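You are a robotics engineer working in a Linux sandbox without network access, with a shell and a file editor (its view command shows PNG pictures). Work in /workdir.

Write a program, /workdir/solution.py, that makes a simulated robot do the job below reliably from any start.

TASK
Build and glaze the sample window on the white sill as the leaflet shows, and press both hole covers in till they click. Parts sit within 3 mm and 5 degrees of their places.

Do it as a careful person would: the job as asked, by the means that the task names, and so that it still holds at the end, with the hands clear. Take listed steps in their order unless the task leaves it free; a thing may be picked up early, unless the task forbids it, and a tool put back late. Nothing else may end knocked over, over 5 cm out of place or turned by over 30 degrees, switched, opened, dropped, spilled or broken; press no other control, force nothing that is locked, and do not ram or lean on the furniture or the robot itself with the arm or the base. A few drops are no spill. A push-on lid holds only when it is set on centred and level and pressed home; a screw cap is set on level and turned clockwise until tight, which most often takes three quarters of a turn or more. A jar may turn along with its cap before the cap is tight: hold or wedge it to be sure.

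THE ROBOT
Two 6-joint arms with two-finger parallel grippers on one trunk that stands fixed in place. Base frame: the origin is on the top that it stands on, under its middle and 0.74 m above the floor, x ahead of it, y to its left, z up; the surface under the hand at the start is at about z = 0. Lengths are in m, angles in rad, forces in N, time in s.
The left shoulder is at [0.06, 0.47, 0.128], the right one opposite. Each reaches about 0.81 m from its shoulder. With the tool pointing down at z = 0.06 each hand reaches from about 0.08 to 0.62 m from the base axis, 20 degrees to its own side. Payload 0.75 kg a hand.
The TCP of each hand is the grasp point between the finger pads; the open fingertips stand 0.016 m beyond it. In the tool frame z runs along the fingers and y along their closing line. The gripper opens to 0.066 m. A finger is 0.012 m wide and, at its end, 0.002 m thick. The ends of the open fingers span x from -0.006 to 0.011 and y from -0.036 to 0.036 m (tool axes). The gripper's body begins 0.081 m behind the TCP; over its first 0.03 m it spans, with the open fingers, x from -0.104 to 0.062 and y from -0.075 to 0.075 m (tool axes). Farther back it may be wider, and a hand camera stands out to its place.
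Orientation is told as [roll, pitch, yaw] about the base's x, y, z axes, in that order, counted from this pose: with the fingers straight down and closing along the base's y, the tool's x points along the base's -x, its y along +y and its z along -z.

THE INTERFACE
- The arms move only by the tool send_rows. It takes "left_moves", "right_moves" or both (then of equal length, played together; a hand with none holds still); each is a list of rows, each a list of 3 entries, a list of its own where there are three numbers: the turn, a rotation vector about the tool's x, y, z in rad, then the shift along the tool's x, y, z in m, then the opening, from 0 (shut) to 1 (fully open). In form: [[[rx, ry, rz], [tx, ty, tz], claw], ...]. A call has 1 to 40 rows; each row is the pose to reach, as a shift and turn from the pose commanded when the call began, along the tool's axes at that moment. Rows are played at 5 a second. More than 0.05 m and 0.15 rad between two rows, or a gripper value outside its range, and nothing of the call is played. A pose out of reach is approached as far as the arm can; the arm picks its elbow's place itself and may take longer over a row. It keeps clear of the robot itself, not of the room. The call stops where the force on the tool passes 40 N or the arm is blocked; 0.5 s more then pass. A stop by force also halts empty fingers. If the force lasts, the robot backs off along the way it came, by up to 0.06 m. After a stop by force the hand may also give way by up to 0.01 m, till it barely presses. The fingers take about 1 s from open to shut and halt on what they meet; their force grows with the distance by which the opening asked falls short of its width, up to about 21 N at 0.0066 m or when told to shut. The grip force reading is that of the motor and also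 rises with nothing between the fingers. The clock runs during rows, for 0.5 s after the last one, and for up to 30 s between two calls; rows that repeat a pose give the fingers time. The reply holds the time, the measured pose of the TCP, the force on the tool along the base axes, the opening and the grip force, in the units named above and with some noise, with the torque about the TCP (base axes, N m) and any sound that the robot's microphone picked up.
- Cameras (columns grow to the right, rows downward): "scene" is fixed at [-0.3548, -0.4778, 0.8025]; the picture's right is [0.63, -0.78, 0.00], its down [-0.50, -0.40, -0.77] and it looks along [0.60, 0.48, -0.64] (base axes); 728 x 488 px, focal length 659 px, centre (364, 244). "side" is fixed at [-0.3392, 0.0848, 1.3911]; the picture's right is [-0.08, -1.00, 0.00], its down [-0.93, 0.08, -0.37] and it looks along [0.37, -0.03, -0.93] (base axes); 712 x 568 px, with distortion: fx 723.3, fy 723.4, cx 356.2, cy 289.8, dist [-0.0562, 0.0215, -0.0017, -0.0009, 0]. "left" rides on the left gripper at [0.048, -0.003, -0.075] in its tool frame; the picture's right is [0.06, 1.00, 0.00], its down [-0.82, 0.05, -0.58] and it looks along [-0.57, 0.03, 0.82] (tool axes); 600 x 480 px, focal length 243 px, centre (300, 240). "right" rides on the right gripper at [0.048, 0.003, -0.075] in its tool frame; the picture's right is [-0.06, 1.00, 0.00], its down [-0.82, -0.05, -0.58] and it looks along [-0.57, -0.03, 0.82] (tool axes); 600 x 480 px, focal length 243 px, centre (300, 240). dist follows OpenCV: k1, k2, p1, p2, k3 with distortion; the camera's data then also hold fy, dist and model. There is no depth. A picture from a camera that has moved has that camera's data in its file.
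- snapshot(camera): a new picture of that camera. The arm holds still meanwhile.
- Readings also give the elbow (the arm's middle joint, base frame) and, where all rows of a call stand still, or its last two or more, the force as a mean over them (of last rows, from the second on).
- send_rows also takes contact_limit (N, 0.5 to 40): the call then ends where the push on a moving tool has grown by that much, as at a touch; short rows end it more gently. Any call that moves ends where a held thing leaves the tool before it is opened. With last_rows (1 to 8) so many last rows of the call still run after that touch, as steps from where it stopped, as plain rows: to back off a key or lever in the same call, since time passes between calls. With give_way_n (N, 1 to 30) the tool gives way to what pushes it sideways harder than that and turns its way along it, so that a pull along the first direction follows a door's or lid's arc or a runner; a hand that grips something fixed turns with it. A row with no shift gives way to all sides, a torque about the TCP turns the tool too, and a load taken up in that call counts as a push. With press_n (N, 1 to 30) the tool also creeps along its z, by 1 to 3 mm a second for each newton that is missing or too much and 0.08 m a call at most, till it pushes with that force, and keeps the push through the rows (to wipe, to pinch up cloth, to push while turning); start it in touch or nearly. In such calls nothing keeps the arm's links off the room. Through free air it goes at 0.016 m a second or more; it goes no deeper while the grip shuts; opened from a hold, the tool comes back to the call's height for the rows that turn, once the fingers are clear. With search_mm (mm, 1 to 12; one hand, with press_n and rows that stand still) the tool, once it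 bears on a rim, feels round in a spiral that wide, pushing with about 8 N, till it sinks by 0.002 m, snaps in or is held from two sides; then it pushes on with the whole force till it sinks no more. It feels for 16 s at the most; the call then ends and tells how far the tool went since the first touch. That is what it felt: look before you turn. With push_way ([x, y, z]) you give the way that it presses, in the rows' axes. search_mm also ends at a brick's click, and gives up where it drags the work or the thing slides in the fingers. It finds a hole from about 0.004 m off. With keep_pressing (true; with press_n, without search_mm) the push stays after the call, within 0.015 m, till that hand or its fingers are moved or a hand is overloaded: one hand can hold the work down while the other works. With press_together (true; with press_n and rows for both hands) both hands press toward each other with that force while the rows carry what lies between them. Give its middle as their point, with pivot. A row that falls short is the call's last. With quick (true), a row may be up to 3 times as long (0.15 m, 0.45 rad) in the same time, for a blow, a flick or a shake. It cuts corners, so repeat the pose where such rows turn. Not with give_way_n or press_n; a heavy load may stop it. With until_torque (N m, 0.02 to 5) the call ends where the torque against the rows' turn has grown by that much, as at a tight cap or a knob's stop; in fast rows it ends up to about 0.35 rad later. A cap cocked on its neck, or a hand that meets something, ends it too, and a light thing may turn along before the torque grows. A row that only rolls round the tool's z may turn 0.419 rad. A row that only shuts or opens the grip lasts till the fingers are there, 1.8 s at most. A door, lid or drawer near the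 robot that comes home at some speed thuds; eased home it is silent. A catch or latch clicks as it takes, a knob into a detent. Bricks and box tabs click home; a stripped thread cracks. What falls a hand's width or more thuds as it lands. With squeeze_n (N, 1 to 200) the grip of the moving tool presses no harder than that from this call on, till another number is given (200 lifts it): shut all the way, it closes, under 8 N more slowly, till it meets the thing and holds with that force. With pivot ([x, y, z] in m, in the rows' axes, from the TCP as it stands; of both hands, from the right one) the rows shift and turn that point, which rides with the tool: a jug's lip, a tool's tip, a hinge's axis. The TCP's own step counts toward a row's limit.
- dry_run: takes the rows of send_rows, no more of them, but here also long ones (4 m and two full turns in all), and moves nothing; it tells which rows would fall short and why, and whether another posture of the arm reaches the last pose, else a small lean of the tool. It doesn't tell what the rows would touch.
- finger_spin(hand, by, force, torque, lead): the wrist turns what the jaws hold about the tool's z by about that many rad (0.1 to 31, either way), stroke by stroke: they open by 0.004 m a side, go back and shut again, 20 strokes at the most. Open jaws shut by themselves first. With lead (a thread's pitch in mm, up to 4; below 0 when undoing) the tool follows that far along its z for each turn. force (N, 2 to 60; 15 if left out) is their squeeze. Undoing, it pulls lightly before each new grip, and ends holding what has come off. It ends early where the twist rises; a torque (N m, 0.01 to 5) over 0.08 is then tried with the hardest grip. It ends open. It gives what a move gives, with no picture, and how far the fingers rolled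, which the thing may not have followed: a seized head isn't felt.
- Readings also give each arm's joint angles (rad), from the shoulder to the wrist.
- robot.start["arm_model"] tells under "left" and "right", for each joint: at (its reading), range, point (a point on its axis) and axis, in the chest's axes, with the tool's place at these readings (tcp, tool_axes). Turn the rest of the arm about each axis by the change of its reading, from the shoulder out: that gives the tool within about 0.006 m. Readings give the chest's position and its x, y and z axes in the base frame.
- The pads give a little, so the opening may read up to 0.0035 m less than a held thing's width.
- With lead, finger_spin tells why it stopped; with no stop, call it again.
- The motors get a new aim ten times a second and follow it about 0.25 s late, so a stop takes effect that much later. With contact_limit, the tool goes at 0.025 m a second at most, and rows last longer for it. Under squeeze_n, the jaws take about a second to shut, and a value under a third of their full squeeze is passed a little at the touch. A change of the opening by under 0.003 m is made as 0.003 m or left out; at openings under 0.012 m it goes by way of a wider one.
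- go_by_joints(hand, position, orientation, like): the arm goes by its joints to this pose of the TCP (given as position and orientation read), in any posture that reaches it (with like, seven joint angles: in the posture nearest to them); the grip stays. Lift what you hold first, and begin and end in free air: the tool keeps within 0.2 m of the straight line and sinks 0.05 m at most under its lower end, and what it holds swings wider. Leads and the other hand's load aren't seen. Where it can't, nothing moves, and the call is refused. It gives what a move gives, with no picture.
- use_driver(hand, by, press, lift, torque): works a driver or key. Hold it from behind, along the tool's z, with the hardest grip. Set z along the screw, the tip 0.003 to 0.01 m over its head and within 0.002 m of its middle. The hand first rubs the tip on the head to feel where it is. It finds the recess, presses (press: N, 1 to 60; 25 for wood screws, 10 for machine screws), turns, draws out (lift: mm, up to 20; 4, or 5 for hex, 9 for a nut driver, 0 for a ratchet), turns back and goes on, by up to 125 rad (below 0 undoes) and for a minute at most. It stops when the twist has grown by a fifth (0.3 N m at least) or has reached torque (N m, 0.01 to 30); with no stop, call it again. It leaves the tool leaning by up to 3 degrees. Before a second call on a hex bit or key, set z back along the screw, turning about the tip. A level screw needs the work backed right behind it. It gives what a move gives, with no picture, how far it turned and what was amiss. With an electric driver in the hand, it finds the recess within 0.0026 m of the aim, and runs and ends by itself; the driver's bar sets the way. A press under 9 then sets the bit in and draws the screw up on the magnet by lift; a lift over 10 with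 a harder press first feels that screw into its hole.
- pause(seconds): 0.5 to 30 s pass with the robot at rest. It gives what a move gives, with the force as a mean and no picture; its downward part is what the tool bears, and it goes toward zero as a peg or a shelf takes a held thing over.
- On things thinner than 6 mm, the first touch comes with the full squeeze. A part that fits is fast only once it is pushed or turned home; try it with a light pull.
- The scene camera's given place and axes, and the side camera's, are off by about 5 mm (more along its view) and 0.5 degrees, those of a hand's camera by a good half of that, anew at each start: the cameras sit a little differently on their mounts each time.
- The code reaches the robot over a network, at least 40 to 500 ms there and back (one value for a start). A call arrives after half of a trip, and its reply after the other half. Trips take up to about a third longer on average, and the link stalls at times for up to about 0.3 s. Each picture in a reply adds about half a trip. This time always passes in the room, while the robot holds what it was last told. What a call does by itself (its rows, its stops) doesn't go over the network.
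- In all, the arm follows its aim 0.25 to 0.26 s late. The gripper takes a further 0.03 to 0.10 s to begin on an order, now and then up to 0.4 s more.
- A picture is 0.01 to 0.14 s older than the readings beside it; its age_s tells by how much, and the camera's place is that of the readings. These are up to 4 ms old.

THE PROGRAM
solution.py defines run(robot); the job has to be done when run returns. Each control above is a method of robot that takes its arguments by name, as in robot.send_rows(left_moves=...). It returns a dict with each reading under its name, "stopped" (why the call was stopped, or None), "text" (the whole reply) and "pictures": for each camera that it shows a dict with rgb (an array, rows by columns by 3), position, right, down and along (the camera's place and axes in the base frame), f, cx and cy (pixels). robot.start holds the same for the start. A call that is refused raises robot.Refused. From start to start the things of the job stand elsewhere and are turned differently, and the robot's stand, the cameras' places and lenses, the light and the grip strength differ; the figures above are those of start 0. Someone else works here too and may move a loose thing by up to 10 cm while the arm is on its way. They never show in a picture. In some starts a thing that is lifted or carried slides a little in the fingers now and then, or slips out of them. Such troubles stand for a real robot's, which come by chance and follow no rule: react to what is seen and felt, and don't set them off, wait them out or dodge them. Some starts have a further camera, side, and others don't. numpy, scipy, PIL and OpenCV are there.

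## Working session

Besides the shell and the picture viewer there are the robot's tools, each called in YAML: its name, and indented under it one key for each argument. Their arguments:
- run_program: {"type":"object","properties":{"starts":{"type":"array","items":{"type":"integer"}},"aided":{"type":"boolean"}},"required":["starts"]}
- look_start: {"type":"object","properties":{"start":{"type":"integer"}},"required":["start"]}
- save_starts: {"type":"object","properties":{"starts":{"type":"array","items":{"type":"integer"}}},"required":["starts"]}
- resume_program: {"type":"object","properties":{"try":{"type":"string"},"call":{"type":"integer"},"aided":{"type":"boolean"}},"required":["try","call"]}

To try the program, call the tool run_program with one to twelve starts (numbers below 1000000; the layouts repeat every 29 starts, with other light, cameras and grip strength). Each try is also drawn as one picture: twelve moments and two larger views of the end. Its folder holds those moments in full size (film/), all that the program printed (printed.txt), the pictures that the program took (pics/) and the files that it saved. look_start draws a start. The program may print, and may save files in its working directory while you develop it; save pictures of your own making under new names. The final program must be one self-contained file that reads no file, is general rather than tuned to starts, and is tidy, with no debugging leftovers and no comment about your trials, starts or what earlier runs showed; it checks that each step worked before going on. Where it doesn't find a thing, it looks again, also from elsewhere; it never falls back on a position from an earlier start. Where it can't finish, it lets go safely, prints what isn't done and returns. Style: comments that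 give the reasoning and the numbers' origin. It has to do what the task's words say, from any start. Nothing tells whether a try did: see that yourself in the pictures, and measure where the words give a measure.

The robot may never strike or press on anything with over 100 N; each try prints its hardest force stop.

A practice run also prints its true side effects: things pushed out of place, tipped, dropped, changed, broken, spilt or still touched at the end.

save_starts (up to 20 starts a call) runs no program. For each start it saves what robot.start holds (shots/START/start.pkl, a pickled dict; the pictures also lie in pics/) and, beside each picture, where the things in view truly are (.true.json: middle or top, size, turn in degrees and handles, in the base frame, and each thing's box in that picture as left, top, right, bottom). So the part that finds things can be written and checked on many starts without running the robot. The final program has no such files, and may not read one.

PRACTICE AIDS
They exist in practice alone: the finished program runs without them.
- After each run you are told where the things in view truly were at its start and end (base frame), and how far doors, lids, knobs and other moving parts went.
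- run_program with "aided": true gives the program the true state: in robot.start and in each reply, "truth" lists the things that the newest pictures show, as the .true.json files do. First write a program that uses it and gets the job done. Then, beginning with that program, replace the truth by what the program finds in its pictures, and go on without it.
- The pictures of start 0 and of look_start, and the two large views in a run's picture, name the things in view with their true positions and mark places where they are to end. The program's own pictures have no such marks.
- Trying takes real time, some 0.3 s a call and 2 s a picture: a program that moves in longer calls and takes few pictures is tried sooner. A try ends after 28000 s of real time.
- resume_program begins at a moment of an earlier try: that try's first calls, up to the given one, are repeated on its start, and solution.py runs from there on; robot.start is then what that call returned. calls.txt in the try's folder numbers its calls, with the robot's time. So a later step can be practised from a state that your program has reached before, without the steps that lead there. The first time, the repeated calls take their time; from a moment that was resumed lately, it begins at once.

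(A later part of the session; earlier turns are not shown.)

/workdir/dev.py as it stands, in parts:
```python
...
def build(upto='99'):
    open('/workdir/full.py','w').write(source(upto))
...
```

```bash
cd /workdir && cat src/50_room.py
```

```text
# ---------------------------------------------------------------------------
# What stands where, and how the hands get past it
# ---------------------------------------------------------------------------

# Boxes round the hand in the tool frame, from its outline as the other hand's camera sees it.
# For a finger, y counts outward from its pad.
FINGER_BOXES = np.array([box(-3, 9.5, 0, 2.5, 12, 16.5), box(-6, 11, 0, 4.5, 6, 12), box(-9, 13, 0, 8, 0, 6),
                         box(-13, 15, 0, 13, -12, 0), box(-19, 19, 1, 19, -25, -12),
                         box(-29, 28, 3, 27, -73, -25)]) * MM
# The fingers' slide, the lump on its back, the camera and the wrist, each with 3 mm to spare.
BODY_BOXES = np.array([box(-33, 28, 0, 78, -108, -73), box(-110, -33, 0, 26, -142, -92),
                       box(28, 65, 0, 13, -97, -70), box(-45, 42, 0, 45, -230, -108)]) * MM
TRAVEL_FLOOR = 0.125        # over the tallest loose part, which someone may have moved unseen
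WIDE_BERTH = 0.018          # three times what a fast hand strays from its path
SLANTS = [np.zeros(2)] + [drift * np.array([np.cos(a), np.sin(a)])
                          for drift in (0.3, 0.7) for a in np.arange(8) * np.pi / 4]
SIGHT = np.array([-0.21, 0, 0.978])     # from the camera, the middle of what the fingers leave free


def densely(vias, step):
    """Joint angles along the way through vias, at most step apart."""
    return np.vstack([np.linspace(a, b, int(np.abs(b - a).max() / step) + 2) for a, b in zip(vias, vias[1:])])


def hand_boxes(gap):
    """The half of the hand at y > 0; the other half mirrors it."""
    return np.vstack([FINGER_BOXES + np.array([0, gap / 2, 0])[:, None], BODY_BOXES])


def box_corners(boxes):
    return np.array([corner for b in boxes for corner in itertools.product(*b)])


def box_distance(points, boxes):
    """For stacks of points (.. x n x 3): the least distance to the boxes, below 0 inside."""
    least = np.full(points.shape[:-2], np.inf)
    if points.shape[-2]:
        for bounds in boxes:
            out = np.abs(points - bounds.mean(1)) - (bounds[:, 1] - bounds[:, 0]) / 2
            least = np.minimum(least, (norm(np.maximum(out, 0)) + np.minimum(out.max(-1), 0)).min(-1))
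    return least


def near_points(points, centres, radius):
    """Those points that lie within the box round the centres, widened by radius."""
    centres = centres.reshape(-1, 3)
    return points[((points > centres.min(0) - radius) & (points < centres.max(0) + radius)).all(1)]


def hand_clearance(tools, gap, points):
    """For a stack of tool poses: how far the hand is from the points."""
    out = np.empty(len(tools))
    for first in range(0, len(tools), 8):
        some = tools[first:first + 8]
        local = apply(inverse(some), near_points(points, apply(some, [-0.015, 0, -0.11]), 0.17))
        local[..., 1] = np.abs(local[..., 1])
        out[first:first + 8] = box_distance(local, hand_boxes(gap))
    return out


def hand_corners(tools, gap):
    corners = box_corners(hand_boxes(gap))
    return apply(tools, np.vstack([corners, corners * [1, -1, 1]]))


def hand_height(tools, gap):
    return hand_corners(tools, gap)[..., 2].min(-1)


def part_clearance(shape, poses, points):
    """For a stack of a part's poses: how far it is from the points."""
    points = near_points(points, apply(poses, shape.corners), 0.04)
    return box_distance(apply(inverse(poses), points), shape.bulk)


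class Thing:
    """A shape at a pose (None while it is not known)."""

    def __init__(self, shape, pose=None, fixed=False):
        self.shape, self.pose, self.fixed = shape, pose, fixed
        self.in_hand = None     # its pose in the tool's frame, while it is held
        self.grasp = None       # the planned tool pose in its own frame
        self.clearness = 0.0    # the share of its edges that the last close pictures showed
        self.last_seen = None   # where to look for it, once it is lost
        self.failed = []        # the arms and tool poses with which taking it went wrong

    def middle(self):
        return apply(self.pose, self.shape.middle)

    def lose(self):
        if self.pose is not None:
            self.last_seen, self.pose = self.middle(), None


class Room:
    def __init__(self, robot):
        self.link = Link(robot)
        self.arms = [Arm(self.link, 'left'), Arm(self.link, 'right')]
        self.things = [Thing(STAND, np.eye(4), fixed=True)]

    def other(self, arm):
        return self.arms[arm is self.arms[0]]

    def blockers(self, *but):
        return [(t.shape, t.pose) for t in self.things
                if t.pose is not None and t.in_hand is None and t not in but]

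    def obstacles(self, *but):
        return np.vstack([apply(pose, shape.skin) for shape, pose in self.blockers(*but)])

    def is_free(self, shape, pose):
        """Whether a part could be there without sticking in something known."""
        middles = [apply(at, other.middle) for other, at in self.blockers()]
        return part_clearance(shape, pose[None], np.vstack([self.obstacles(), middles]))[0] > -4 * MM

    def built(self):
        """The sill and what is built on it."""
        return [thing for thing in self.things if thing.fixed and thing.shape not in (STAND, LEAFLET, RACK, TRAY)]

    def intrusion(self, tool, gap):
        """How deep the hand's corners would stick in the window."""
        corners = hand_corners(tool, gap)
        return -min(box_distance(apply(inverse(thing.pose), corners), thing.shape.bulk) for thing in self.built())

    def hand(self, arm):
        """A hand as something that blocks the view."""
        half = hand_boxes(arm.gap)
        boxes = np.vstack([half, np.sort(half * np.array([1, -1, 1])[:, None])]) / MM
        return Shape('hand', [], boxes, [], boxes, spacing=1), arm.pose()

    def arm_points(self, arm):
        """Points on an arm's hand, on what it holds and on its forearm."""
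        elbow, _, tool = arm_frames(arm.shoulder, arm.joints())
        half = np.vstack([box_skin(b, 0.025) for b in hand_boxes(arm.gap)])
        forearm = box_skin(np.array(box(-40, 40, -40, 40, -40, 300)) * MM, 0.03)
        points = [apply(tool, half), apply(tool, half * [1, -1, 1]),
                  apply(elbow @ turn(1, arm.joints()[2]), forearm)]
        if arm.holding:
            points.append(apply(tool @ arm.holding.in_hand, arm.holding.shape.skin))
        return np.vstack(points)

    def lowest(self, arm, tools):
        """The height of the lowest corner of the hand and of what it holds."""
        height = hand_height(tools, arm.opening)
        if arm.holding:
            held = apply(tools @ arm.holding.in_hand, arm.holding.shape.corners)
            height = np.minimum(height, held[..., 2].min(-1))
        return height

    def from_walls(self, elbows, tools):
        """Walls stand behind the table and to its right, well beyond the outermost thing on it."""
        places = np.array([pose[:2, 3] for _, pose in self.blockers()])
        back, right = max(0.72, places[:, 0].max() + 0.13), min(-0.61, places[:, 1].min() - 0.13)
        # The upper arm's top swings out backward when the hand is drawn in.
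        corners = np.concatenate([hand_corners(tools, FULL_GAP), apply(elbows, [[-0.065, 0, 0]])], -2)
        return np.minimum(back - corners[..., 0].max(-1), corners[..., 1].min(-1) - right)

    def clearance(self, arm, joints, points, gap=None):
        """For a stack of joint angles: the least room round the hand, its load and the forearm.
        With a gap, for the bare hand opened that far, and leaving the table aside."""
        elbows, wrists, tools = arm_frames(arm.shoulder, joints)
        if gap is None:
            room = np.minimum(hand_clearance(tools, max(arm.gap, arm.opening), points), self.lowest(arm, tools))
        else:
            room = hand_clearance(tools, gap, points)
        room = np.minimum(room, self.from_walls(elbows, tools))
        tall = points[points[:, 2] > min(wrists[:, 2, 3].min(), elbows[:, 2, 3].min()) - 0.07][::3]
        tall = tall[norm(tall[:, :2] - arm.shoulder[:2]) > 0.21]     # not the arm's own foot
        forearm = np.array([box(-35, 35, -35, 35, -300, 0)]) * MM
        room = np.minimum(room, box_distance(apply(inverse(wrists), tall), forearm))
        if arm.holding and gap is None:
            room = np.minimum(room, part_clearance(arm.holding.shape, tools @ arm.holding.in_hand, points))
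        return room

    def leeway(self, arm, vias, points):
        """The least room along a way, apart from where it only widens from a tight end."""
        path = densely(vias, 0.04)
        gone = np.r_[0, np.cumsum(np.abs(np.diff(path, axis=0)).max(1))]
        room = self.clearance(arm, path, points)
        widening = np.minimum(room[0] + 0.04 * gone, room[-1] + 0.04 * (gone[-1] - gone)) - 0.004
        return room[room < widening].min(initial=1.0)

    def rise(self, arm, q, floor, slant):
        """Joints that take the hand up, and aside by slant for each metre up, till nothing of it
        is under floor. Where the arm is too short for that, it draws in toward its shoulder."""
        tool, path = forward(arm.shoulder, q), [q]
        climb_by = floor - self.lowest(arm, tool)
        for up in np.linspace(0, climb_by, int(max(climb_by, 0) / 0.025 + 1.9))[1:]:
            raised = shift(*slant * up, up) @ tool
            wrist = apply(raised, [0, 0, -HAND_LENGTH]) - arm.shoulder
            spare = np.sqrt(max(0.588 ** 2 - wrist[2] ** 2, 0.01)) / norm(wrist[:2])
            q = arm.solve(shift(*(wrist[:2] * min(spare - 1, 0))) @ raised)
            if not np.isnan(q).any():
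                path.append(np.clip(q, JOINT_LOW, JOINT_HIGH))
        return path

    def way_up(self, arm, q, floor, points):
        """The steepest way up to floor that is clear."""
        ways = (self.rise(arm, q, floor, slant) for slant in SLANTS)
        return best_of(ways, lambda way: self.leeway(arm, way + way[::-1], points), WIDE_BERTH)[0]

    def routes(self, arm, start, goal, points):
        """Ways from start to goal, the shorter ones first."""
        ends = forward(arm.shoulder, np.array([start, goal]))
        if norm(ends[0, :2, 3] - ends[1, :2, 3]) < 0.09 or self.lowest(arm, ends).min() > TRAVEL_FLOOR:
            yield [start, goal]
        climbs = []
        for floor in TRAVEL_FLOOR + np.array([0.005, 0.04, 0.075, 0.11, 0.16]):
            climbs.append((self.way_up(arm, start, floor, points), self.way_up(arm, goal, floor, points)[::-1]))
            yield climbs[-1][0] + climbs[-1][1]
        for (up, down), share in itertools.product(climbs, (None, 0, 1)):
            # By way of a posture 0.35 m out and high over everything; the tool rolls before,
            # on or after that stretch.
            a, b = up[-1].copy(), down[0].copy()
            a[1:5] = b[1:5] = [-0.15, 1.35, 0, 1.94]
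            if share is not None:
                a[5] = b[5] = a[5] * share + b[5] * (1 - share)
            yield up + [a, b] + down

    def allows_for_slide(self, arm, vias):
        """Whether a held part that slid as far as it can would still pass over the window."""
        if not arm.holding:
            return True
        points = np.vstack([apply(thing.pose, thing.shape.skin) for thing in self.built()])
        poses = shift(z=-arm.longest_slide()) @ forward(arm.shoulder, densely(vias, 0.04)) @ arm.holding.in_hand
        room = part_clearance(arm.holding.shape, poses, points)
        return room.min() > min(room[0], room[-1], 0.008) - 0.003

    def route(self, arm, goal):
        """The first route that keeps a wide berth and, if any does, allows for a slide; else the
        widest. None if all are too tight."""
        def worth(way):
            leeway = self.leeway(arm, way, points)
            return leeway if leeway < WIDE_BERTH else 1 + self.allows_for_slide(arm, way)

        if np.isnan(goal).any():
            return None
        points = np.vstack([self.obstacles(), self.arm_points(self.other(arm))])
        vias, room = best_of(self.routes(arm, arm.joints(), goal, points), worth, 2)
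        return vias if room > 4 * MM else None

    def travel(self, arm, goal, route=None):
        """Take the hand to these joint angles."""
        route = route or self.route(arm, goal)
        if route is None:
            raise Trouble(f'no free way for the {arm.side} hand')
        stopped = arm.follow(route[1:])
        if stopped and re.search('force|blocked', stopped):
            # The way it came is the only one known to be free.
            path = densely(route, 0.03)
            at = norm(path - arm.joints()).argmin()
            arm.follow(path[max(at - 8, 0):at + 1][::-1])
        if stopped and (stopped != 'out of reach' or np.abs(arm.joints() - goal).max() > 0.05):
            raise Trouble(stopped)

    def park(self, arm):
        """Out of the other arm's way, high over its own side of the table."""
        side = np.sign(arm.shoulder[1])
        goal = arm.solve(shift(0.34, side * 0.45, 0.29) @ TOOL_DOWN)
        if np.abs(arm.joints() - goal)[:3].max() > 0.1:
            self.travel(arm, goal)

    def viewpoints(self, arm, target, distance, attitudes, cost, blockers, points):
        """Joint angles from which the camera sees target, with the tool in one of the
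        attitudes, the cheapest first. points are what the arm has to keep off."""
        tools = attitudes.copy()
        tools[:, :3, 3] = target - tools[:, :3, :3] @ (arm.mount[:3, 3] + distance * SIGHT)
        joints = arm.solve(tools)
        cost = (cost + 2 * np.maximum(0.7 - joints[:, 2], 0) + 2 * np.maximum(-0.4 - joints[:, 1], 0)
                + 0.05 * np.abs(joints - arm.joints()).sum(1))
        for i in sorted(np.flatnonzero(in_range(joints)), key=lambda k: cost[k]):
            eye = apply(tools[i], arm.mount[:3, 3])
            if (not blocked(target[None], eye, blockers)[0]
                    and self.clearance(arm, joints[i:i + 1], points)[0] > 0.022):
                yield joints[i]

    def go_to_any(self, arm, goals):
        """Tells whether the hand got to one of the first few of these joint angles."""
        for q in itertools.islice(goals, 4):
            route = self.route(arm, q)
            if route:
                try:
                    self.travel(arm, q, route)
                    return True
                except Trouble as trouble:
                    print(f'The {arm.side} hand did not get to its viewpoint: {trouble}')
                    return False
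        return False

    def look_at(self, arm, target, distance, floor=0.0, yaw=None, pitch=0.0, but=()):
        """A picture of target from above, or None if the hand can't get there. The hand leans
        away from its shoulder, or toward it, as far as it must to reach."""
        target = np.asarray(target, float)
        out = (target - arm.shoulder)[:2] / norm((target - arm.shoulder)[:2])
        yaws, leans = grid(np.arange(-180, 180, 15) * DEG, np.arange(-30, 61, 10) * DEG)
        attitudes = (from_twist(np.outer(leans, [0, 0, 0, out[1], -out[0], 0]))
                     @ turn(2, yaws) @ turn(1, pitch) @ TOOL_DOWN)
        cost = 1.5 * np.abs(leans) + (0 if yaw is None else np.abs((yaws - yaw + np.pi) % (2 * np.pi) - np.pi))
        points = np.vstack([self.obstacles(), self.arm_points(self.other(arm))])
        goals = self.viewpoints(arm, target, distance, attitudes, cost, self.blockers(*but), points)
        high = (q for q in goals if self.lowest(arm, forward(arm.shoulder, q)) > floor)
        return arm.look() if self.go_to_any(arm, high) else None

    def watch(self, worker, target, part, tools):
        """Put the other hand's camera where it sees target from a long part's side, as squarely
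        as it can, and clear of the worker, whose tool is to take these poses."""
        arm = self.other(worker)
        aside, side, leans, rolls = grid(np.arange(-60, 61, 15) * DEG, np.array([-90, 90]) * DEG,
                                         np.array([40, 55, 70]) * DEG, np.arange(0, 360, 30) * DEG)
        attitudes = turn(2, yaw_of(part) + side + aside) @ turn(1, -leans) @ turn(2, rolls) @ TOOL_DOWN
        cost = 1.5 * aside ** 2 + 0.5 * (70 * DEG - leans) + 0.3 * np.abs(np.sin(rolls))
        busy = self.arm_points(worker)
        points = np.vstack([self.obstacles(), busy, *apply(tools @ inverse(worker.pose()), busy)])
        return any(self.go_to_any(arm, self.viewpoints(arm, target, distance, attitudes, cost,
                                                       [self.hand(worker)], points))
                   for distance in (0.22, 0.28))
```

```bash
cd /workdir && python -c "import dev; dev.build()" && python cb2.py 2>&1 | cut -c1-260
```

```text
053_start2087 l base [0.26 0.29 0.67] tool [-1.94  0.18 -1.44] res [0.2  0.21 0.43] rot [0.   0.   0.03] [0.06 0.06 0.05] first [2.29 0.34 2.18] chest [ -0.2  -0.1 128. ]
   0 base [2.29 0.34 2.18] tool [ 2.26 -0.36  2.2  -0.03  0.03 -0.01]
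   3 base [2.11 0.42 2.21] tool [ 2.13 -0.42  2.19 -0.02  0.06 -0.01]
   5 base [ 0.35 -1.91  1.57] tool [ 1.21 -0.32  2.16 -0.02  0.06  0.01]
   7 base [ 0.39 -1.02  2.54] tool [ 1.82 -0.11  2.08 -0.01 -0.04 -0.02]
   9 base [1.68 0.95 2.99] tool [ 2.97 -0.46  1.89 -0.06 -0.06  0.09]
   11 base [0.1  2.18 1.83] tool [ 2.23  0.07  1.77  0.03 -0.04 -0.24]
   14 base [-1.96  1.24  1.59] tool [1.87 0.19 2.09 0.01 0.04 0.02]
   16 base [-1.15  1.9   2.04] tool [ 2.25  0.06  2.    0.02 -0.1   0.11]
   18 base [2.04 0.34 1.84] tool [ 2.09 -0.65  1.69 -0.07 -0.05  0.06]
   20 base [2.32 0.52 2.07] tool [ 2.33 -0.54  2.06 -0.03 -0.02  0.04]
   22 base [2.18 0.11 2.32] tool [ 2.06 -0.67  2.33 -0.05  0.    0.03]
   24 base [2.48 0.57 1.89] tool [ 2.43 -0.56  1.96 -0.02 -0.06  0.03]
/050_start146 l base [0.02 0.37 0.48] tool [-1.05  0.08 -1.06] res [0.23 0.24 0.42] rot [-0.03  0.01 -0.02] [0.09 0.09 0.07] first [1.1  0.29 1.47] chest [ -0.2  -0.1 127.9]
   0 base [1.1  0.29 1.47] tool [ 1.08 -0.31  1.48 -0.07 -0.08 -0.  ]
   3 base [0.88 0.28 1.34] tool [ 0.88 -0.28  1.34 -0.03 -0.17 -0.01]
   5 base [ 0.09 -1.08  1.01] tool [ 0.64 -0.1   1.33 -0.08  0.02  0.04]
   7 base [ 0.23 -0.17  2.28] tool [ 0.92 -0.22  2.09 -0.2  -0.21 -0.35]
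   9 base [0.47 0.65 1.83] tool [ 1.36 -0.53  1.36 -0.03 -0.07 -0.04]
   11 base [0.26 0.79 0.99] tool [ 0.83  0.25  0.96 -0.08  0.07 -0.17]
   14 base [-1.46  1.18  0.87] tool [ 1.58  0.35  1.29 -0.01  0.14  0.07]
   16 base [-0.32  1.53  1.67] tool [ 1.51  0.57  1.62  0.09 -0.01  0.02]
   18 base [1.16 0.25 1.37] tool [ 1.22 -0.49  1.25 -0.08 -0.05 -0.05]
   20 base [1.14 0.49 1.36] tool [ 1.15 -0.5   1.34  0.01 -0.1   0.03]
   22 base [1.19 0.02 0.95] tool [ 1.14 -0.35  0.95 -0.08 -0.08 -0.06]
   24 base [0.82 0.71 1.44] tool [ 0.8  -0.72  1.44 -0.04 -0.1  -0.  ]
053_start2087 l base [0.26 0.29 0.67] tool [-1.94  0.18 -1.44] res [0.2  0.21 0.43] rot [0.   0.   0.03] [0.06 0.06 0.05] first [2.29 0.34 2.18] chest [ -0.2  -0.1 128. ]
053_start2087 r base [ 0.42  0.65 -1.22] tool [ 0.06 -0.   -0.42] res [0.17 0.16 0.29] rot [-0.02  0.01  0.03] [0.04 0.07 0.08] first [ 0.33  0.68 -0.84] chest [ -0.2  -0.1 128. ]
/050_start146 l base [0.02 0.37 0.48] tool [-1.05  0.08 -1.06] res [0.23 0.24 0.42] rot [-0.03  0.01 -0.02] [0.09 0.09 0.07] first [1.1  0.29 1.47] chest [ -0.2  -0.1 127.9]
/050_start146 r base [ 0.03  0.73 -1.1 ] tool [ 0.03 -0.08 -0.28] res [0.17 0.2  0.44] rot [ 0.01  0.   -0.01] [0.07 0.08 0.05] first [ 0.24  0.69 -0.97] chest [ -0.2  -0.1 127.9]
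053_start2082 l base [ 0.21 -0.31  0.52] tool [ 0.02  0.11 -0.28] res [0.19 0.21 0.4 ] rot [-0.02 -0.01  0.04] [0.08 0.08 0.05] first [ 0.17 -0.12  0.53] chest [ -0.   -0.1 128.1]
053_start2082 r base [ 0.66 -0.53 -1.24] tool [ 0.07 -0.06 -0.25] res [0.27 0.24 0.37] rot [-0.02 -0.01  0.05] [0.07 0.08 0.05] first [ 0.58 -0.62 -1.13] chest [ -0.   -0.1 128.1]
/050_start145 l base [-0.37  0.36  0.96] tool [0.01 0.08 0.17] res [0.2  0.2  0.35] rot [-0.01 -0.    0.06] [0.05 0.06 0.06] first [-0.3   0.58  0.54] chest [  0.1  -0.  128. ]
/050_start145 r base [-0.69  0.56 -1.64] tool [ 0.02 -0.01 -0.65] res [0.2  0.27 0.33] rot [0.01 0.02 0.06] [0.05 0.06 0.04] first [-0.78  0.58 -1.39] chest [  0.1  -0.  128. ]
/050_start147 l base [-0.41 -0.28  0.58] tool [ 0.02  0.06 -0.17] res [0.17 0.18 0.3 ] rot [-0.02 -0.01  0.07] [0.06 0.05 0.07] first [-0.19 -0.44  0.7 ] chest [ -0.1  -0.2 128. ]
/050_start147 r base [-0.64 -0.57 -1.07] tool [-0.02 -0.04 -0.18] res [0.17 0.19 0.29] rot [-0.02  0.01  0.05] [0.06 0.06 0.05] first [-0.83 -0.55 -0.85] chest [ -0.1  -0.2 128. ]
/050_start148 l base [0.34 0.1  0.54] tool [ 0.01  0.09 -0.28] res [0.19 0.16 0.2 ] rot [-0.    0.02  0.01] [0.08 0.09 0.04] first [0.34 0.12 0.71] chest [ -0.1  -0.1 128. ]
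/050_start148 r base [ 0.75  0.4  -1.45] tool [ 0.04 -0.07 -0.3 ] res [0.15 0.16 0.22] rot [-0.05 -0.02  0.01] [0.07 0.09 0.05] first [ 0.69  0.5  -1.32] chest [ -0.1  -0.1 128. ]
/050_start149 l base [ 0.33 -0.41  0.54] tool [ 0.04 -0.   -0.32] res [0.18 0.21 0.3 ] rot [-0.03  0.01 -0.05] [0.06 0.07 0.07] first [ 0.44 -0.29  0.58] chest [ -0.1  -0.2 128.1]
/050_start149 r base [ 0.73 -0.69 -1.47] tool [-0.01 -0.05 -0.37] res [0.18 0.23 0.27] rot [-0.   -0.02 -0.03] [0.08 0.07 0.04] first [ 0.89 -0.81 -1.41] chest [ -0.1  -0.2 128.1]
/042_start125 l base [ 0.32 -0.33  0.63] tool [ 0.04  0.01 -0.24] res [0.2  0.24 0.33] rot [-0.01  0.01 -0.02] [0.08 0.05 0.07] first [ 0.07 -0.53  0.82] chest [ -0.1   0.2 127.9]
/042_start125 r base [ 0.75 -0.6  -1.35] tool [ 0.01 -0.02 -0.31] res [0.24 0.21 0.33] rot [-0.01 -0.01 -0.04] [0.05 0.05 0.08] first [ 0.86 -0.64 -1.12] chest [ -0.1   0.2 127.9]
```

```bash
cd /workdir && cat spy.py | head -120; sed -n 1,163p src/10_geom.py
```

```text
# development prints and overlays, patched in from outside
import dev, full, numpy as np, cv2, time, sys
from full import *
S=np.array([1e3]*3+[1/DEG]*3); G={'pics':True,'quiet':0}
def f1(v): return '['+' '.join('%.1f'%x for x in v)+']'
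def P(*a): print(*a,file=G['f'],flush=True)
def wrap(cls,name):
    old=getattr(cls,name)
    def deco(f): setattr(cls,name,lambda *a,**k:f(old,*a,**k))
    return deco
def install(robot,job):
    G['robot']=robot; G['job']=job; G['f']=open('spy.txt','w'); G['t0']=time.time()
    N=lambda:G['robot'].n
    @wrap(Arm,'glide')
    def _(old,s,goal,*a,**k):
        point=s.holding.in_hand[:3,3] if s.holding else PAD; z=apply(s.pose(),point)[2]; r=old(s,goal,*a,**k)
        P('  %d %s dz %.1f miss %s rot %s Fz %.0f %s %s'%(N(),s.side[0],(apply(goal,point)[2]-z)*1e3,f1((apply(s.pose(),point)-apply(goal,point))*1e3),f1(to_twist(s.pose()@inverse(goal))[3:]/DEG),s.reading('contact_force')[2],sound(s),r or '')); return r
    @wrap(Arm,'stir')
    def _(old,s,goal,*a,**k):
        point=s.holding.in_hand[:3,3]; r=old(s,goal,*a,**k)
        P('  %d %s stir miss %s Fz %.0f %s %s'%(N(),s.side[0],f1((apply(s.pose(),point)-apply(goal,point))*1e3),s.reading('contact_force')[2],sound(s),r or '')); return r
    @wrap(Insertion,'draw_back')
    def _(old,s): P(N(),'RETRY',s.place.name,f1(s.miss()*S)); return old(s)
    @wrap(Room,'intrusion')
    def _(old,s,*a):
        r=old(s,*a)
        if r>0 and G['job'].room.arms[0].holding!=G['job'].room.arms[1].holding: P(N(),'INTRUSION %.1f'%(r*1e3))
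        return r
    @wrap(Arm,'follow')
    def _(old,s,path,*a,**k):
        r=old(s,path,*a,**k); P('  %d %s to %s %s %s'%(N(),s.side[0],(s.pose()[:3,3]*1e3).round(),sound(s),r or '')); return r
    @wrap(Arm,'grip')
    def _(old,s,*a,**k):
        p=apply(s.pose(),PAD); r=old(s,*a,**k); P('  %d grip %.1f -> %.1f moved %s %s'%(N(),s.opening*1e3,s.gap*1e3,f1((apply(s.pose(),PAD)-p)*1e3),sound(s))); return r
    @wrap(Arm,'look')
    def _(old,s):
        v=old(s); v.n=N(); return v
    @wrap(full,'fit_edges')
    def _(old,shape,pose,sights,frame,*a,**k):
        r=old(shape,pose,sights,frame,*a,**k)
        if not G['quiet']:
            d=G.setdefault('fits',{}); key=shape.name+(str(sights[0][0].n) if shape.name=='window' else '')
            if key not in d or r.merit>d[key][0].merit: d[key]=(r,shape,pose,sights,frame,a[2] if len(a)>2 else ())
        return r
    def flush(tag,extra=''):
        ims={}; out=[]
        for r,shape,pose,sights,frame,bl in G.pop('fits',{}).values():
            out.append('%s %.2f/%.0f %s'%(shape.name[:6],r.support,r.found,f1((to_twist(inverse(frame)@r.pose@inverse(pose)@frame)*S)[:3 if shape.name=='window' else 6])))
            for v,c in sights:
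                if hasattr(v,'n') and G['pics']: ims[v.n]=dev.draw(vars(full),v,c,shape,r.pose,ims.get(v.n),sc=2,blockers=bl,col=(0,255,255) if shape.name=='window' else (255,0,255))
        for n,im in ims.items(): cv2.imwrite('o%03d.jpg'%n,im,[1,80])
        P('  %d %s'%(N(),tag),' '.join(out),extra)
    for name in('see_loose','check_seated'):
        @wrap(Hands,name)
        def _(old,s,*a,name=name,**k):
            G.pop('fits',0)
            try: return old(s,*a,**k)
            finally: flush(name[-6:])
    @wrap(Hands,'see_held')
    def _(old,s,arm,near=None,*a,**k):
        G.pop('fits',0); x=''; before=arm.holding.in_hand
        try:
            r=old(s,arm,near,*a,**k); x='slid %s'%f1((to_twist(shift(*-PAD)@arm.holding.in_hand@inverse(before)@shift(*PAD))*S)[[0,2,4]])
            if near is not None and G.get('seat') is not None: x+=' AT '+f1(offset(r@arm.pose()@arm.holding.in_hand,G['seat'])*S)+true_at(arm.holding)
            return r
        finally: flush('held',x)
    @wrap(Hands,'was_mistaken')
    def _(old,s,view,thing):
        G['quiet']+=1; was=thing.pose
        try: r=old(s,view,thing)
        finally: G['quiet']-=1
        if r: P(N(),'MISTAKEN',thing.shape.name,'' if thing.pose is None else f1(offset(thing.pose,was)*S))
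        return r
    @wrap(Hands,'seat')
    def _(old,s,arm,seat,place): G['seat']=seat; return old(s,arm,seat,place)
    for cls,name in((Survey,'search'),(Survey,'refit_leaflet'),(Calibration,'see_sill')):
        @wrap(cls,name)
        def _(old,s,*a,name=name,**k):
            G['quiet']+=1; was=[t for t in job.room.things if t.pose is None]; t0=time.time()
            try: r=old(s,*a,**k)
            finally: G['quiet']-=1
            if name=='search': P(N(),'search %d views %.0fs:'%(len(a[0]),time.time()-t0),'; '.join('%s %s'%(t.shape.name[:7],'MISSING' if t.pose is None else '%s up%.1f'%((t.middle()*1e3).round().astype(int),t.pose[2,2])) for t in was))
            if name=='see_sill' and not r: P(N(),'sill not seen')
            return r
    @wrap(Finder,'find_fallen')
    def _(old,s,t):
        G['quiet']+=1; t0=time.time(); was=t.pose
        try: old(s,t)
        finally: G['quiet']-=1
        P(N(),'fallen %.0fs'%(time.time()-t0),'same' if t.pose is was else '%s tilt %.0f'%((t.middle()*1e3).round(),np.arccos(t.pose[2,2])/DEG)); tell(t.shape,True)
    @wrap(Job,'plan')
    def _(old,s,place,own):
        t0=time.time(); c=old(s,place,own)
        if not c: P(N(),'NO PLAN',place.name,'(%.0fs)'%(time.time()-t0)); return c
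        tl=lambda p:np.sign(c.grasp[2,0])*np.arccos(-(p@c.grasp)[2,2].clip(-1,1))/DEG
        P(N(),'PLAN',place.name,c.arm.side,'from',(c.thing.middle()*1e3).round(),'tilt %.0f/%.0f w %.0f pad %s cost %.1f'%(tl(c.start),tl(c.pose),c.width*1e3,f1(apply(c.grasp,PAD)*1e3),c.cost),'direct' if c.place else (c.pose[:2,3]*1e3).round(),'(%.0fs, t=%.0f)'%(time.time()-t0,time.time()-G['t0'])); return c
    @wrap(Job,'step')
    def _(old,s,place):
        if G.get('save',1): dev.save(s,'s%03d.pkl'%N(),full)
        try: return old(s,place)
        except Trouble as e: P(N(),'TROUBLE',e); tell(place.shape,True); raise
        except Exception as e:
            import traceback; P(N(),'TROUBLE!',repr(e),'' if isinstance(e,Hopeless) else traceback.format_exc()); raise
        finally:
            if place.thing: tell(place.shape,False,place)
def sound(arm):
    r=arm.link.readings; return 'heard=%s'%r['heard'] if r.get('heard') else ''
def tell(shape,all_,place=None):
    for t in G['robot'].truth or []:
        if getattr(full,dev.NAMES.get(t['name'],'STAND')) is shape and ((t['tilt']>1 if all_ else norm(t['centre']-place.thing.middle())<.02)):
            P('  truth',t['centre'],'yaw',t['yaw'],'tilt',t['tilt'],t['foot_top_z'])

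def true_at(thing):
    T=G['robot'].truth
    if not T: return ''
    job=G['job']; seat=apply(G['seat'],thing.shape.middle); c=[t for t in T if getattr(full,dev.NAMES.get(t['name'],'STAND')) is thing.shape]
    for t in T:
        if t['name']=='frame spigot' and abs(t['centre'][2]-.043)<.0011:
            for pl in job.places[:3]:
                d=t['centre']-apply(job.survey.jig.pose@pl.pose,SPIGOT.middle)
"""Builds and glazes the sample window on the white sill, and presses both hole covers in.

The leaflet's order: three spigots, four setting blocks, the two stiles with their grooves
inward, the mullion, the green pane on the left and the blue one on the right, the head rail,
the two hole covers.

The arms' readings are millimetres and degrees off, far more than the parts' fits allow. So
both arms are first calibrated on pictures of the clamped sill, and every grasp and insertion
is then steered by fitting the parts' edges to pictures from the hand cameras. Each step is
checked; a part that has moved, slid or fallen is looked for and taken again.

Units are metres and radians in the base frame, unless a number is said to be in mm or degrees.
"""
import functools
import itertools
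import re
import types

import cv2
import numpy as np
from scipy.spatial import cKDTree
from scipy.spatial.transform import Rotation

MM = 1e-3
DEG = np.pi / 180


class Trouble(Exception):
    """A step did not work out; the text says what was seen or felt."""


class Hopeless(Exception):
    """There is no point in trying again."""


# ---------------------------------------------------------------------------
# Rigid poses: 4 x 4 matrices, singly or in stacks
# ---------------------------------------------------------------------------

def turn(axis, angle):
    """Rotation about x (0), y (1) or z (2)."""
    angle = np.asarray(angle, float)
    m = np.tile(np.eye(4), angle.shape + (1, 1))
    i, j = (axis + 1) % 3, (axis + 2) % 3
    m[..., i, i] = m[..., j, j] = np.cos(angle)
    m[..., j, i] = np.sin(angle)
    m[..., i, j] = -np.sin(angle)
    return m


def shift(x=0.0, y=0.0, z=0.0):
    offset = np.stack(np.broadcast_arrays(x, y, z), -1)
    m = np.tile(np.eye(4), offset.shape[:-1] + (1, 1))
    m[..., :3, 3] = offset
    return m


def flat_pose(x, y, yaw):
    """A pose on the table."""
    return shift(x, y) @ turn(2, yaw)


def inverse(m):
    out = np.zeros_like(m)
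    out[..., :3, :3] = np.swapaxes(m[..., :3, :3], -1, -2)
    out[..., :3, 3:] = -out[..., :3, :3] @ m[..., :3, 3:]
    out[..., 3, 3] = 1
    return out


def apply(m, points):
    """Points (n x 3) under one pose, or under each pose of a stack."""
    points = np.asarray(points, float)
    if points.ndim == 1:
        return m[..., :3, :3] @ points + m[..., :3, 3]
    return points @ np.swapaxes(m[..., :3, :3], -1, -2) + m[..., None, :3, 3]


def from_twist(v):
    """The pose for [shift, rotation vector]."""
    v = np.asarray(v, float)
    m = shift(v[..., 0], v[..., 1], v[..., 2])
    m[..., :3, :3] = Rotation.from_rotvec(v[..., 3:]).as_matrix()
    return m


def to_twist(m):
    return np.concatenate([m[..., :3, 3], Rotation.from_matrix(m[..., :3, :3]).as_rotvec()], -1)


def yaw_of(m):
    return np.arctan2(m[..., 1, 0], m[..., 0, 0])


def norm(v):
    return np.linalg.norm(v, axis=-1)


def grid(*axes):
    """All combinations of the given values, one flat array for each axis."""
    return [a.ravel() for a in np.meshgrid(*axes, indexing='ij')]


def best_of(options, score, enough=np.inf):
    """The best option and its score; the options are worked out only till one is good enough."""
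    best, most = None, -np.inf
    for option in options:
        value = score(option)
        if value > most:
            best, most = option, value
        if most >= enough:
            break
    return best, most


TOOL_DOWN = np.diag([-1.0, 1.0, -1.0, 1.0])     # the tool's axes at zero roll, pitch and yaw


# ---------------------------------------------------------------------------
# Kinematics. Lengths are those of robot.start["arm_model"]; the six joints are
# base, shoulder, elbow, forearm roll, wrist pitch and tool roll.
# ---------------------------------------------------------------------------

UPPER_ARM = (0.06, 0.0, 0.3)
FOREARM = 0.3
HAND_LENGTH = 0.1997        # wrist centre to TCP
# The model's joint ranges less a margin for the offsets that calibration finds. The elbow
# also stays 0.25 rad short of straight and the wrist 0.25 rad off its singular line, and the
# shoulder does not lean so far back that the arm folds onto its own foot.
JOINT_LOW = np.array([-2.9, -0.9, 0.45, -2.0, 0.25, -2.93])
JOINT_HIGH = np.array([2.9, 1.17, 2.85, 2.0, 2.12, 2.93])


def arm_frames(shoulder, q):
    """The frames at the elbow and at the wrist centre, and the tool's pose."""
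    q = np.asarray(q, float)
    elbow = shift(*shoulder) @ turn(2, q[..., 0]) @ turn(1, q[..., 1]) @ shift(*UPPER_ARM)
    wrist = elbow @ turn(1, q[..., 2]) @ shift(z=FOREARM)
    hand = wrist @ turn(2, q[..., 3]) @ turn(1, q[..., 4]) @ turn(2, q[..., 5])
    return elbow, wrist, hand @ shift(z=HAND_LENGTH)


def forward(shoulder, q):
    return arm_frames(shoulder, q)[2]


def solve_joints(shoulder, tool):
    """Elbow-up joint angles for tool poses; NaN where the wrist is out of reach."""
    wrist = tool[..., :3, 3] - tool[..., :3, 2] * HAND_LENGTH - shoulder
    upper, crank = norm(UPPER_ARM), np.arctan2(UPPER_ARM[0], UPPER_ARM[2])
    cosine = ((wrist ** 2).sum(-1) - upper ** 2 - FOREARM ** 2) / (2 * upper * FOREARM)
    bend = np.arccos(np.where(np.abs(cosine) <= 1, cosine, np.nan))
    base = np.arctan2(wrist[..., 1], wrist[..., 0])
    lean = (np.arctan2(norm(wrist[..., :2]), wrist[..., 2]) - crank
            - np.arctan2(FOREARM * np.sin(bend), upper + FOREARM * np.cos(bend)))
    m = turn(1, -(lean + bend + crank)) @ turn(2, -base) @ tool
    return np.stack([base, lean, bend + crank, np.arctan2(m[..., 1, 2], m[..., 0, 2]),
                     np.arccos(np.clip(m[..., 2, 2], -1, 1)),
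                     np.arctan2(m[..., 2, 1], -m[..., 2, 0])], -1)


def in_range(q):
    return ((q >= JOINT_LOW) & (q <= JOINT_HIGH)).all(-1)
```

```bash
cd /workdir && cat runs/052_start2082/printed.txt | head -20; ls runs/052_start2082 runs/052_start2082/pics | head -150 | tr '\n' ' '; echo; ls runs/053_start2082 | grep pkl | tr '\n' ' '; grep -E "PLAN|MISTAKEN" runs/053_start2082/spy.txt | cut -c1-150; tail -45 runs/052_start2082/calls.txt | cut -c1-120
```

```text
Stopped: Hopeless('the right stile could not be seated')
Not done: right stile, mullion, green pane, blue pane, head rail, left hole cover, right hole cover
runs/052_start2082: calls.txt film film.png pics printed.txt solution.py  runs/052_start2082/pics: 000_left.json 000_left.png 000_right.json 000_right.png 000_scene.json 000_scene.png 000_side.json 000_side.png 004_left.json 004_left.png 006_left.json 006_left.png 009_left.json 009_left.png 012_left.json 012_left.png 014_left.json 014_left.png 018_left.json 018_left.png 021_left.json 021_left.png 024_left.json 024_left.png 026_left.json 026_left.png 029_left.json 029_left.png 031_left.json 031_left.png 034_left.json 034_left.png 036_left.json 036_left.png 040_right.json 040_right.png 043_right.json 043_right.png 045_right.json 045_right.png 048_right.json 048_right.png 050_right.json 050_right.png 054_right.json 054_right.png 057_right.json 057_right.png 060_right.json 060_right.png 062_right.json 062_right.png 065_right.json 065_right.png 067_right.json 067_right.png 070_right.json 070_right.png 072_right.json 072_right.png 076_left.json 076_left.png 081_left.json 081_left.png 087_left.json 087_left.png 089_left.json 089_left.png 093_left.json 093_left.png 095_left.json 095_left.png 099_left.json 099_left.png 103_right.json 103_right.png 107_right.json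 107_right.png 113_right.json 113_right.png 115_right.json 115_right.png 119_right.json 119_right.png 121_right.json 121_right.png 125_right.json 125_right.png 128_right.json 128_right.png 132_right.json 132_right.png 137_right.json 137_right.png 140_right.json 140_right.png 143_right.json 143_right.png 145_right.json 145_right.png 150_right.json 150_right.png 153_left.json 153_left.png 158_left.json 158_left.png 163_left.json 163_left.png 165_left.json 165_left.png 169_left.json 169_left.png 171_left.json 171_left.png 175_left.json 175_left.png 196_left.json 196_left.png 200_left.json 200_left.png 205_left.json 205_left.png 207_left.json 207_left.png 211_left.json 211_left.png 213_left.json 213_left.png 217_left.json 217_left.png 219_left.json 219_left.png 223_left.json 223_left.png 229_left.json 229_left.png 231_left.json 231_left.png 235_left.json 235_left.png 237_left.json 
log.pkl s056.pkl s079.pkl s102.pkl s124.pkl s147.pkl s187.pkl s209.pkl s228.pkl s251.pkl s269.pkl s294.pkl s297.pkl s321.pkl s345.pkl s379.pkl s416.pkl s451.pkl s480.pkl s500.pkl s533.pkl 56 PLAN left spigot left from [279. -93.  24.] tilt -15/-15 w 16 pad [0.0 0.0 30.0] cost 0.8 direct (0s, t=91)
79 PLAN middle spigot right from [ 323. -253.   24.] tilt -7/-8 w 28 pad [0.0 0.0 30.0] cost 0.3 direct (0s, t=127)
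102 PLAN right spigot right from [ 369. -308.   24.] tilt 8/8 w 28 pad [0.0 0.0 30.0] cost 0.3 direct (1s, t=159)
124 PLAN setting block 1 left from [490. 391.   9.] tilt 15/15 w 26 pad [0.0 5.5 13.0] cost 1.0 direct (0s, t=187)
165 PLAN setting block 2 left from [ 89. 333.  11.] tilt 15/15 w 26 pad [0.0 5.5 13.0] cost 0.9 direct (5s, t=226)
187 PLAN setting block 3 left from [467. 137.  11.] tilt 15/15 w 26 pad [0.0 5.5 13.0] cost 1.1 direct (1s, t=256)
209 PLAN setting block 4 left from [410.  62.   9.] tilt -0/-0 w 26 pad [0.0 -5.5 13.0] cost 3.0 [ 90. 120.] (3s, t=289)
228 PLAN setting block 4 right from [ 91. 120.  11.] tilt -7/-8 w 26 pad [0.0 5.5 13.0] cost 0.8 direct (0s, t=312)
251 PLAN left stile right from [ 435. -191.   53.] tilt -15/-15 w 36 pad [0.0 0.0 66.0] cost 1.8 [ 88. 116.] (1s, t=344)
269 PLAN left stile left from [ 91. 121.  54.] tilt -0/-0 w 36 pad [0.0 0.0 66.0] cost 0.0 direct (0s, t=363)
294 PLAN right stile right from [ 323. -526.   53.] tilt -0/-0 w 36 pad [0.0 0.0 66.0] cost 0.0 direct (0s, t=399)
297 MISTAKEN stile [8.6 -0.2 0.2 -0.2 1.1 179.9]
297 PLAN right stile right from [ 320. -526.   54.] tilt 0/0 w 36 pad [0.0 0.0 66.0] cost 0.0 direct (0s, t=403)
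321 PLAN mullion right from [ 458. -253.   54.] tilt 15/15 w 36 pad [0.0 0.0 66.0] cost 0.2 direct (0s, t=432)
345 PLAN green pane left from [374. 362.  57.] tilt 1/0 w 6 pad [0.0 0.0 62.0] cost 0.0 direct (0s, t=465)
379 PLAN blue pane left from [434. 364.  56.] tilt -30/-30 w 6 pad [0.0 0.0 62.0] cost 1.7 direct (0s, t=512)
416 PLAN blue pane right from [343. -69.  96.] tilt 0/0 w 6 pad [0.0 0.0 62.0] cost 0.0 direct (0s, t=568)
451 PLAN head rail left from [151. -65.  19.] tilt 8/8 w 36 pad [0.0 0.0 23.5] cost 0.3 direct (0s, t=623)
480 PLAN left hole cover right from [ 318. -335.    9.] tilt -0/-0 w 21 pad [0.0 0.0 14.0] cost 2.0 [180. -60.] (1s, t=673)
500 PLAN left hole cover left from [180. -61.   8.] tilt 0/0 w 21 pad [0.0 0.0 14.0] cost 0.5 direct (1s, t=703)
559 PLAN right hole cover right from [ 159. -352.    9.] tilt 8/8 w 21 pad [0.0 0.0 14.0] cost 0.6 direct (7s, t=772)
276 524.6 s snapshot
277 525.8 s send_rows
278 527.4 s send_rows
279 528.6 s send_rows
280 536.2 s send_rows
281 536.6 s snapshot
282 538.4 s send_rows
283 538.7 s snapshot
284 540.0 s send_rows
285 548.9 s send_rows
286 549.2 s snapshot
287 550.5 s send_rows
288 550.8 s snapshot
289 552.6 s send_rows
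290 552.9 s snapshot
291 554.2 s send_rows
292 555.5 s send_rows
293 557.5 s send_rows
294 557.9 s snapshot
295 561.9 s send_rows
296 564.3 s send_rows
297 564.6 s snapshot
298 569.0 s send_rows
299 569.3 s snapshot
300 573.6 s send_rows
301 573.9 s snapshot
302 578.3 s send_rows
303 578.6 s snapshot
304 582.8 s send_rows
305 583.2 s snapshot
306 587.5 s send_rows
307 587.9 s snapshot
308 592.1 s send_rows
309 592.5 s snapshot
310 596.8 s send_rows
311 597.1 s snapshot
312 601.3 s send_rows
313 601.6 s snapshot
314 606.0 s send_rows
315 606.3 s snapshot
316 610.5 s send_rows
317 610.9 s snapshot
318 615.2 s send_rows
319 615.6 s snapshot
320 619.2 s send_rows
```

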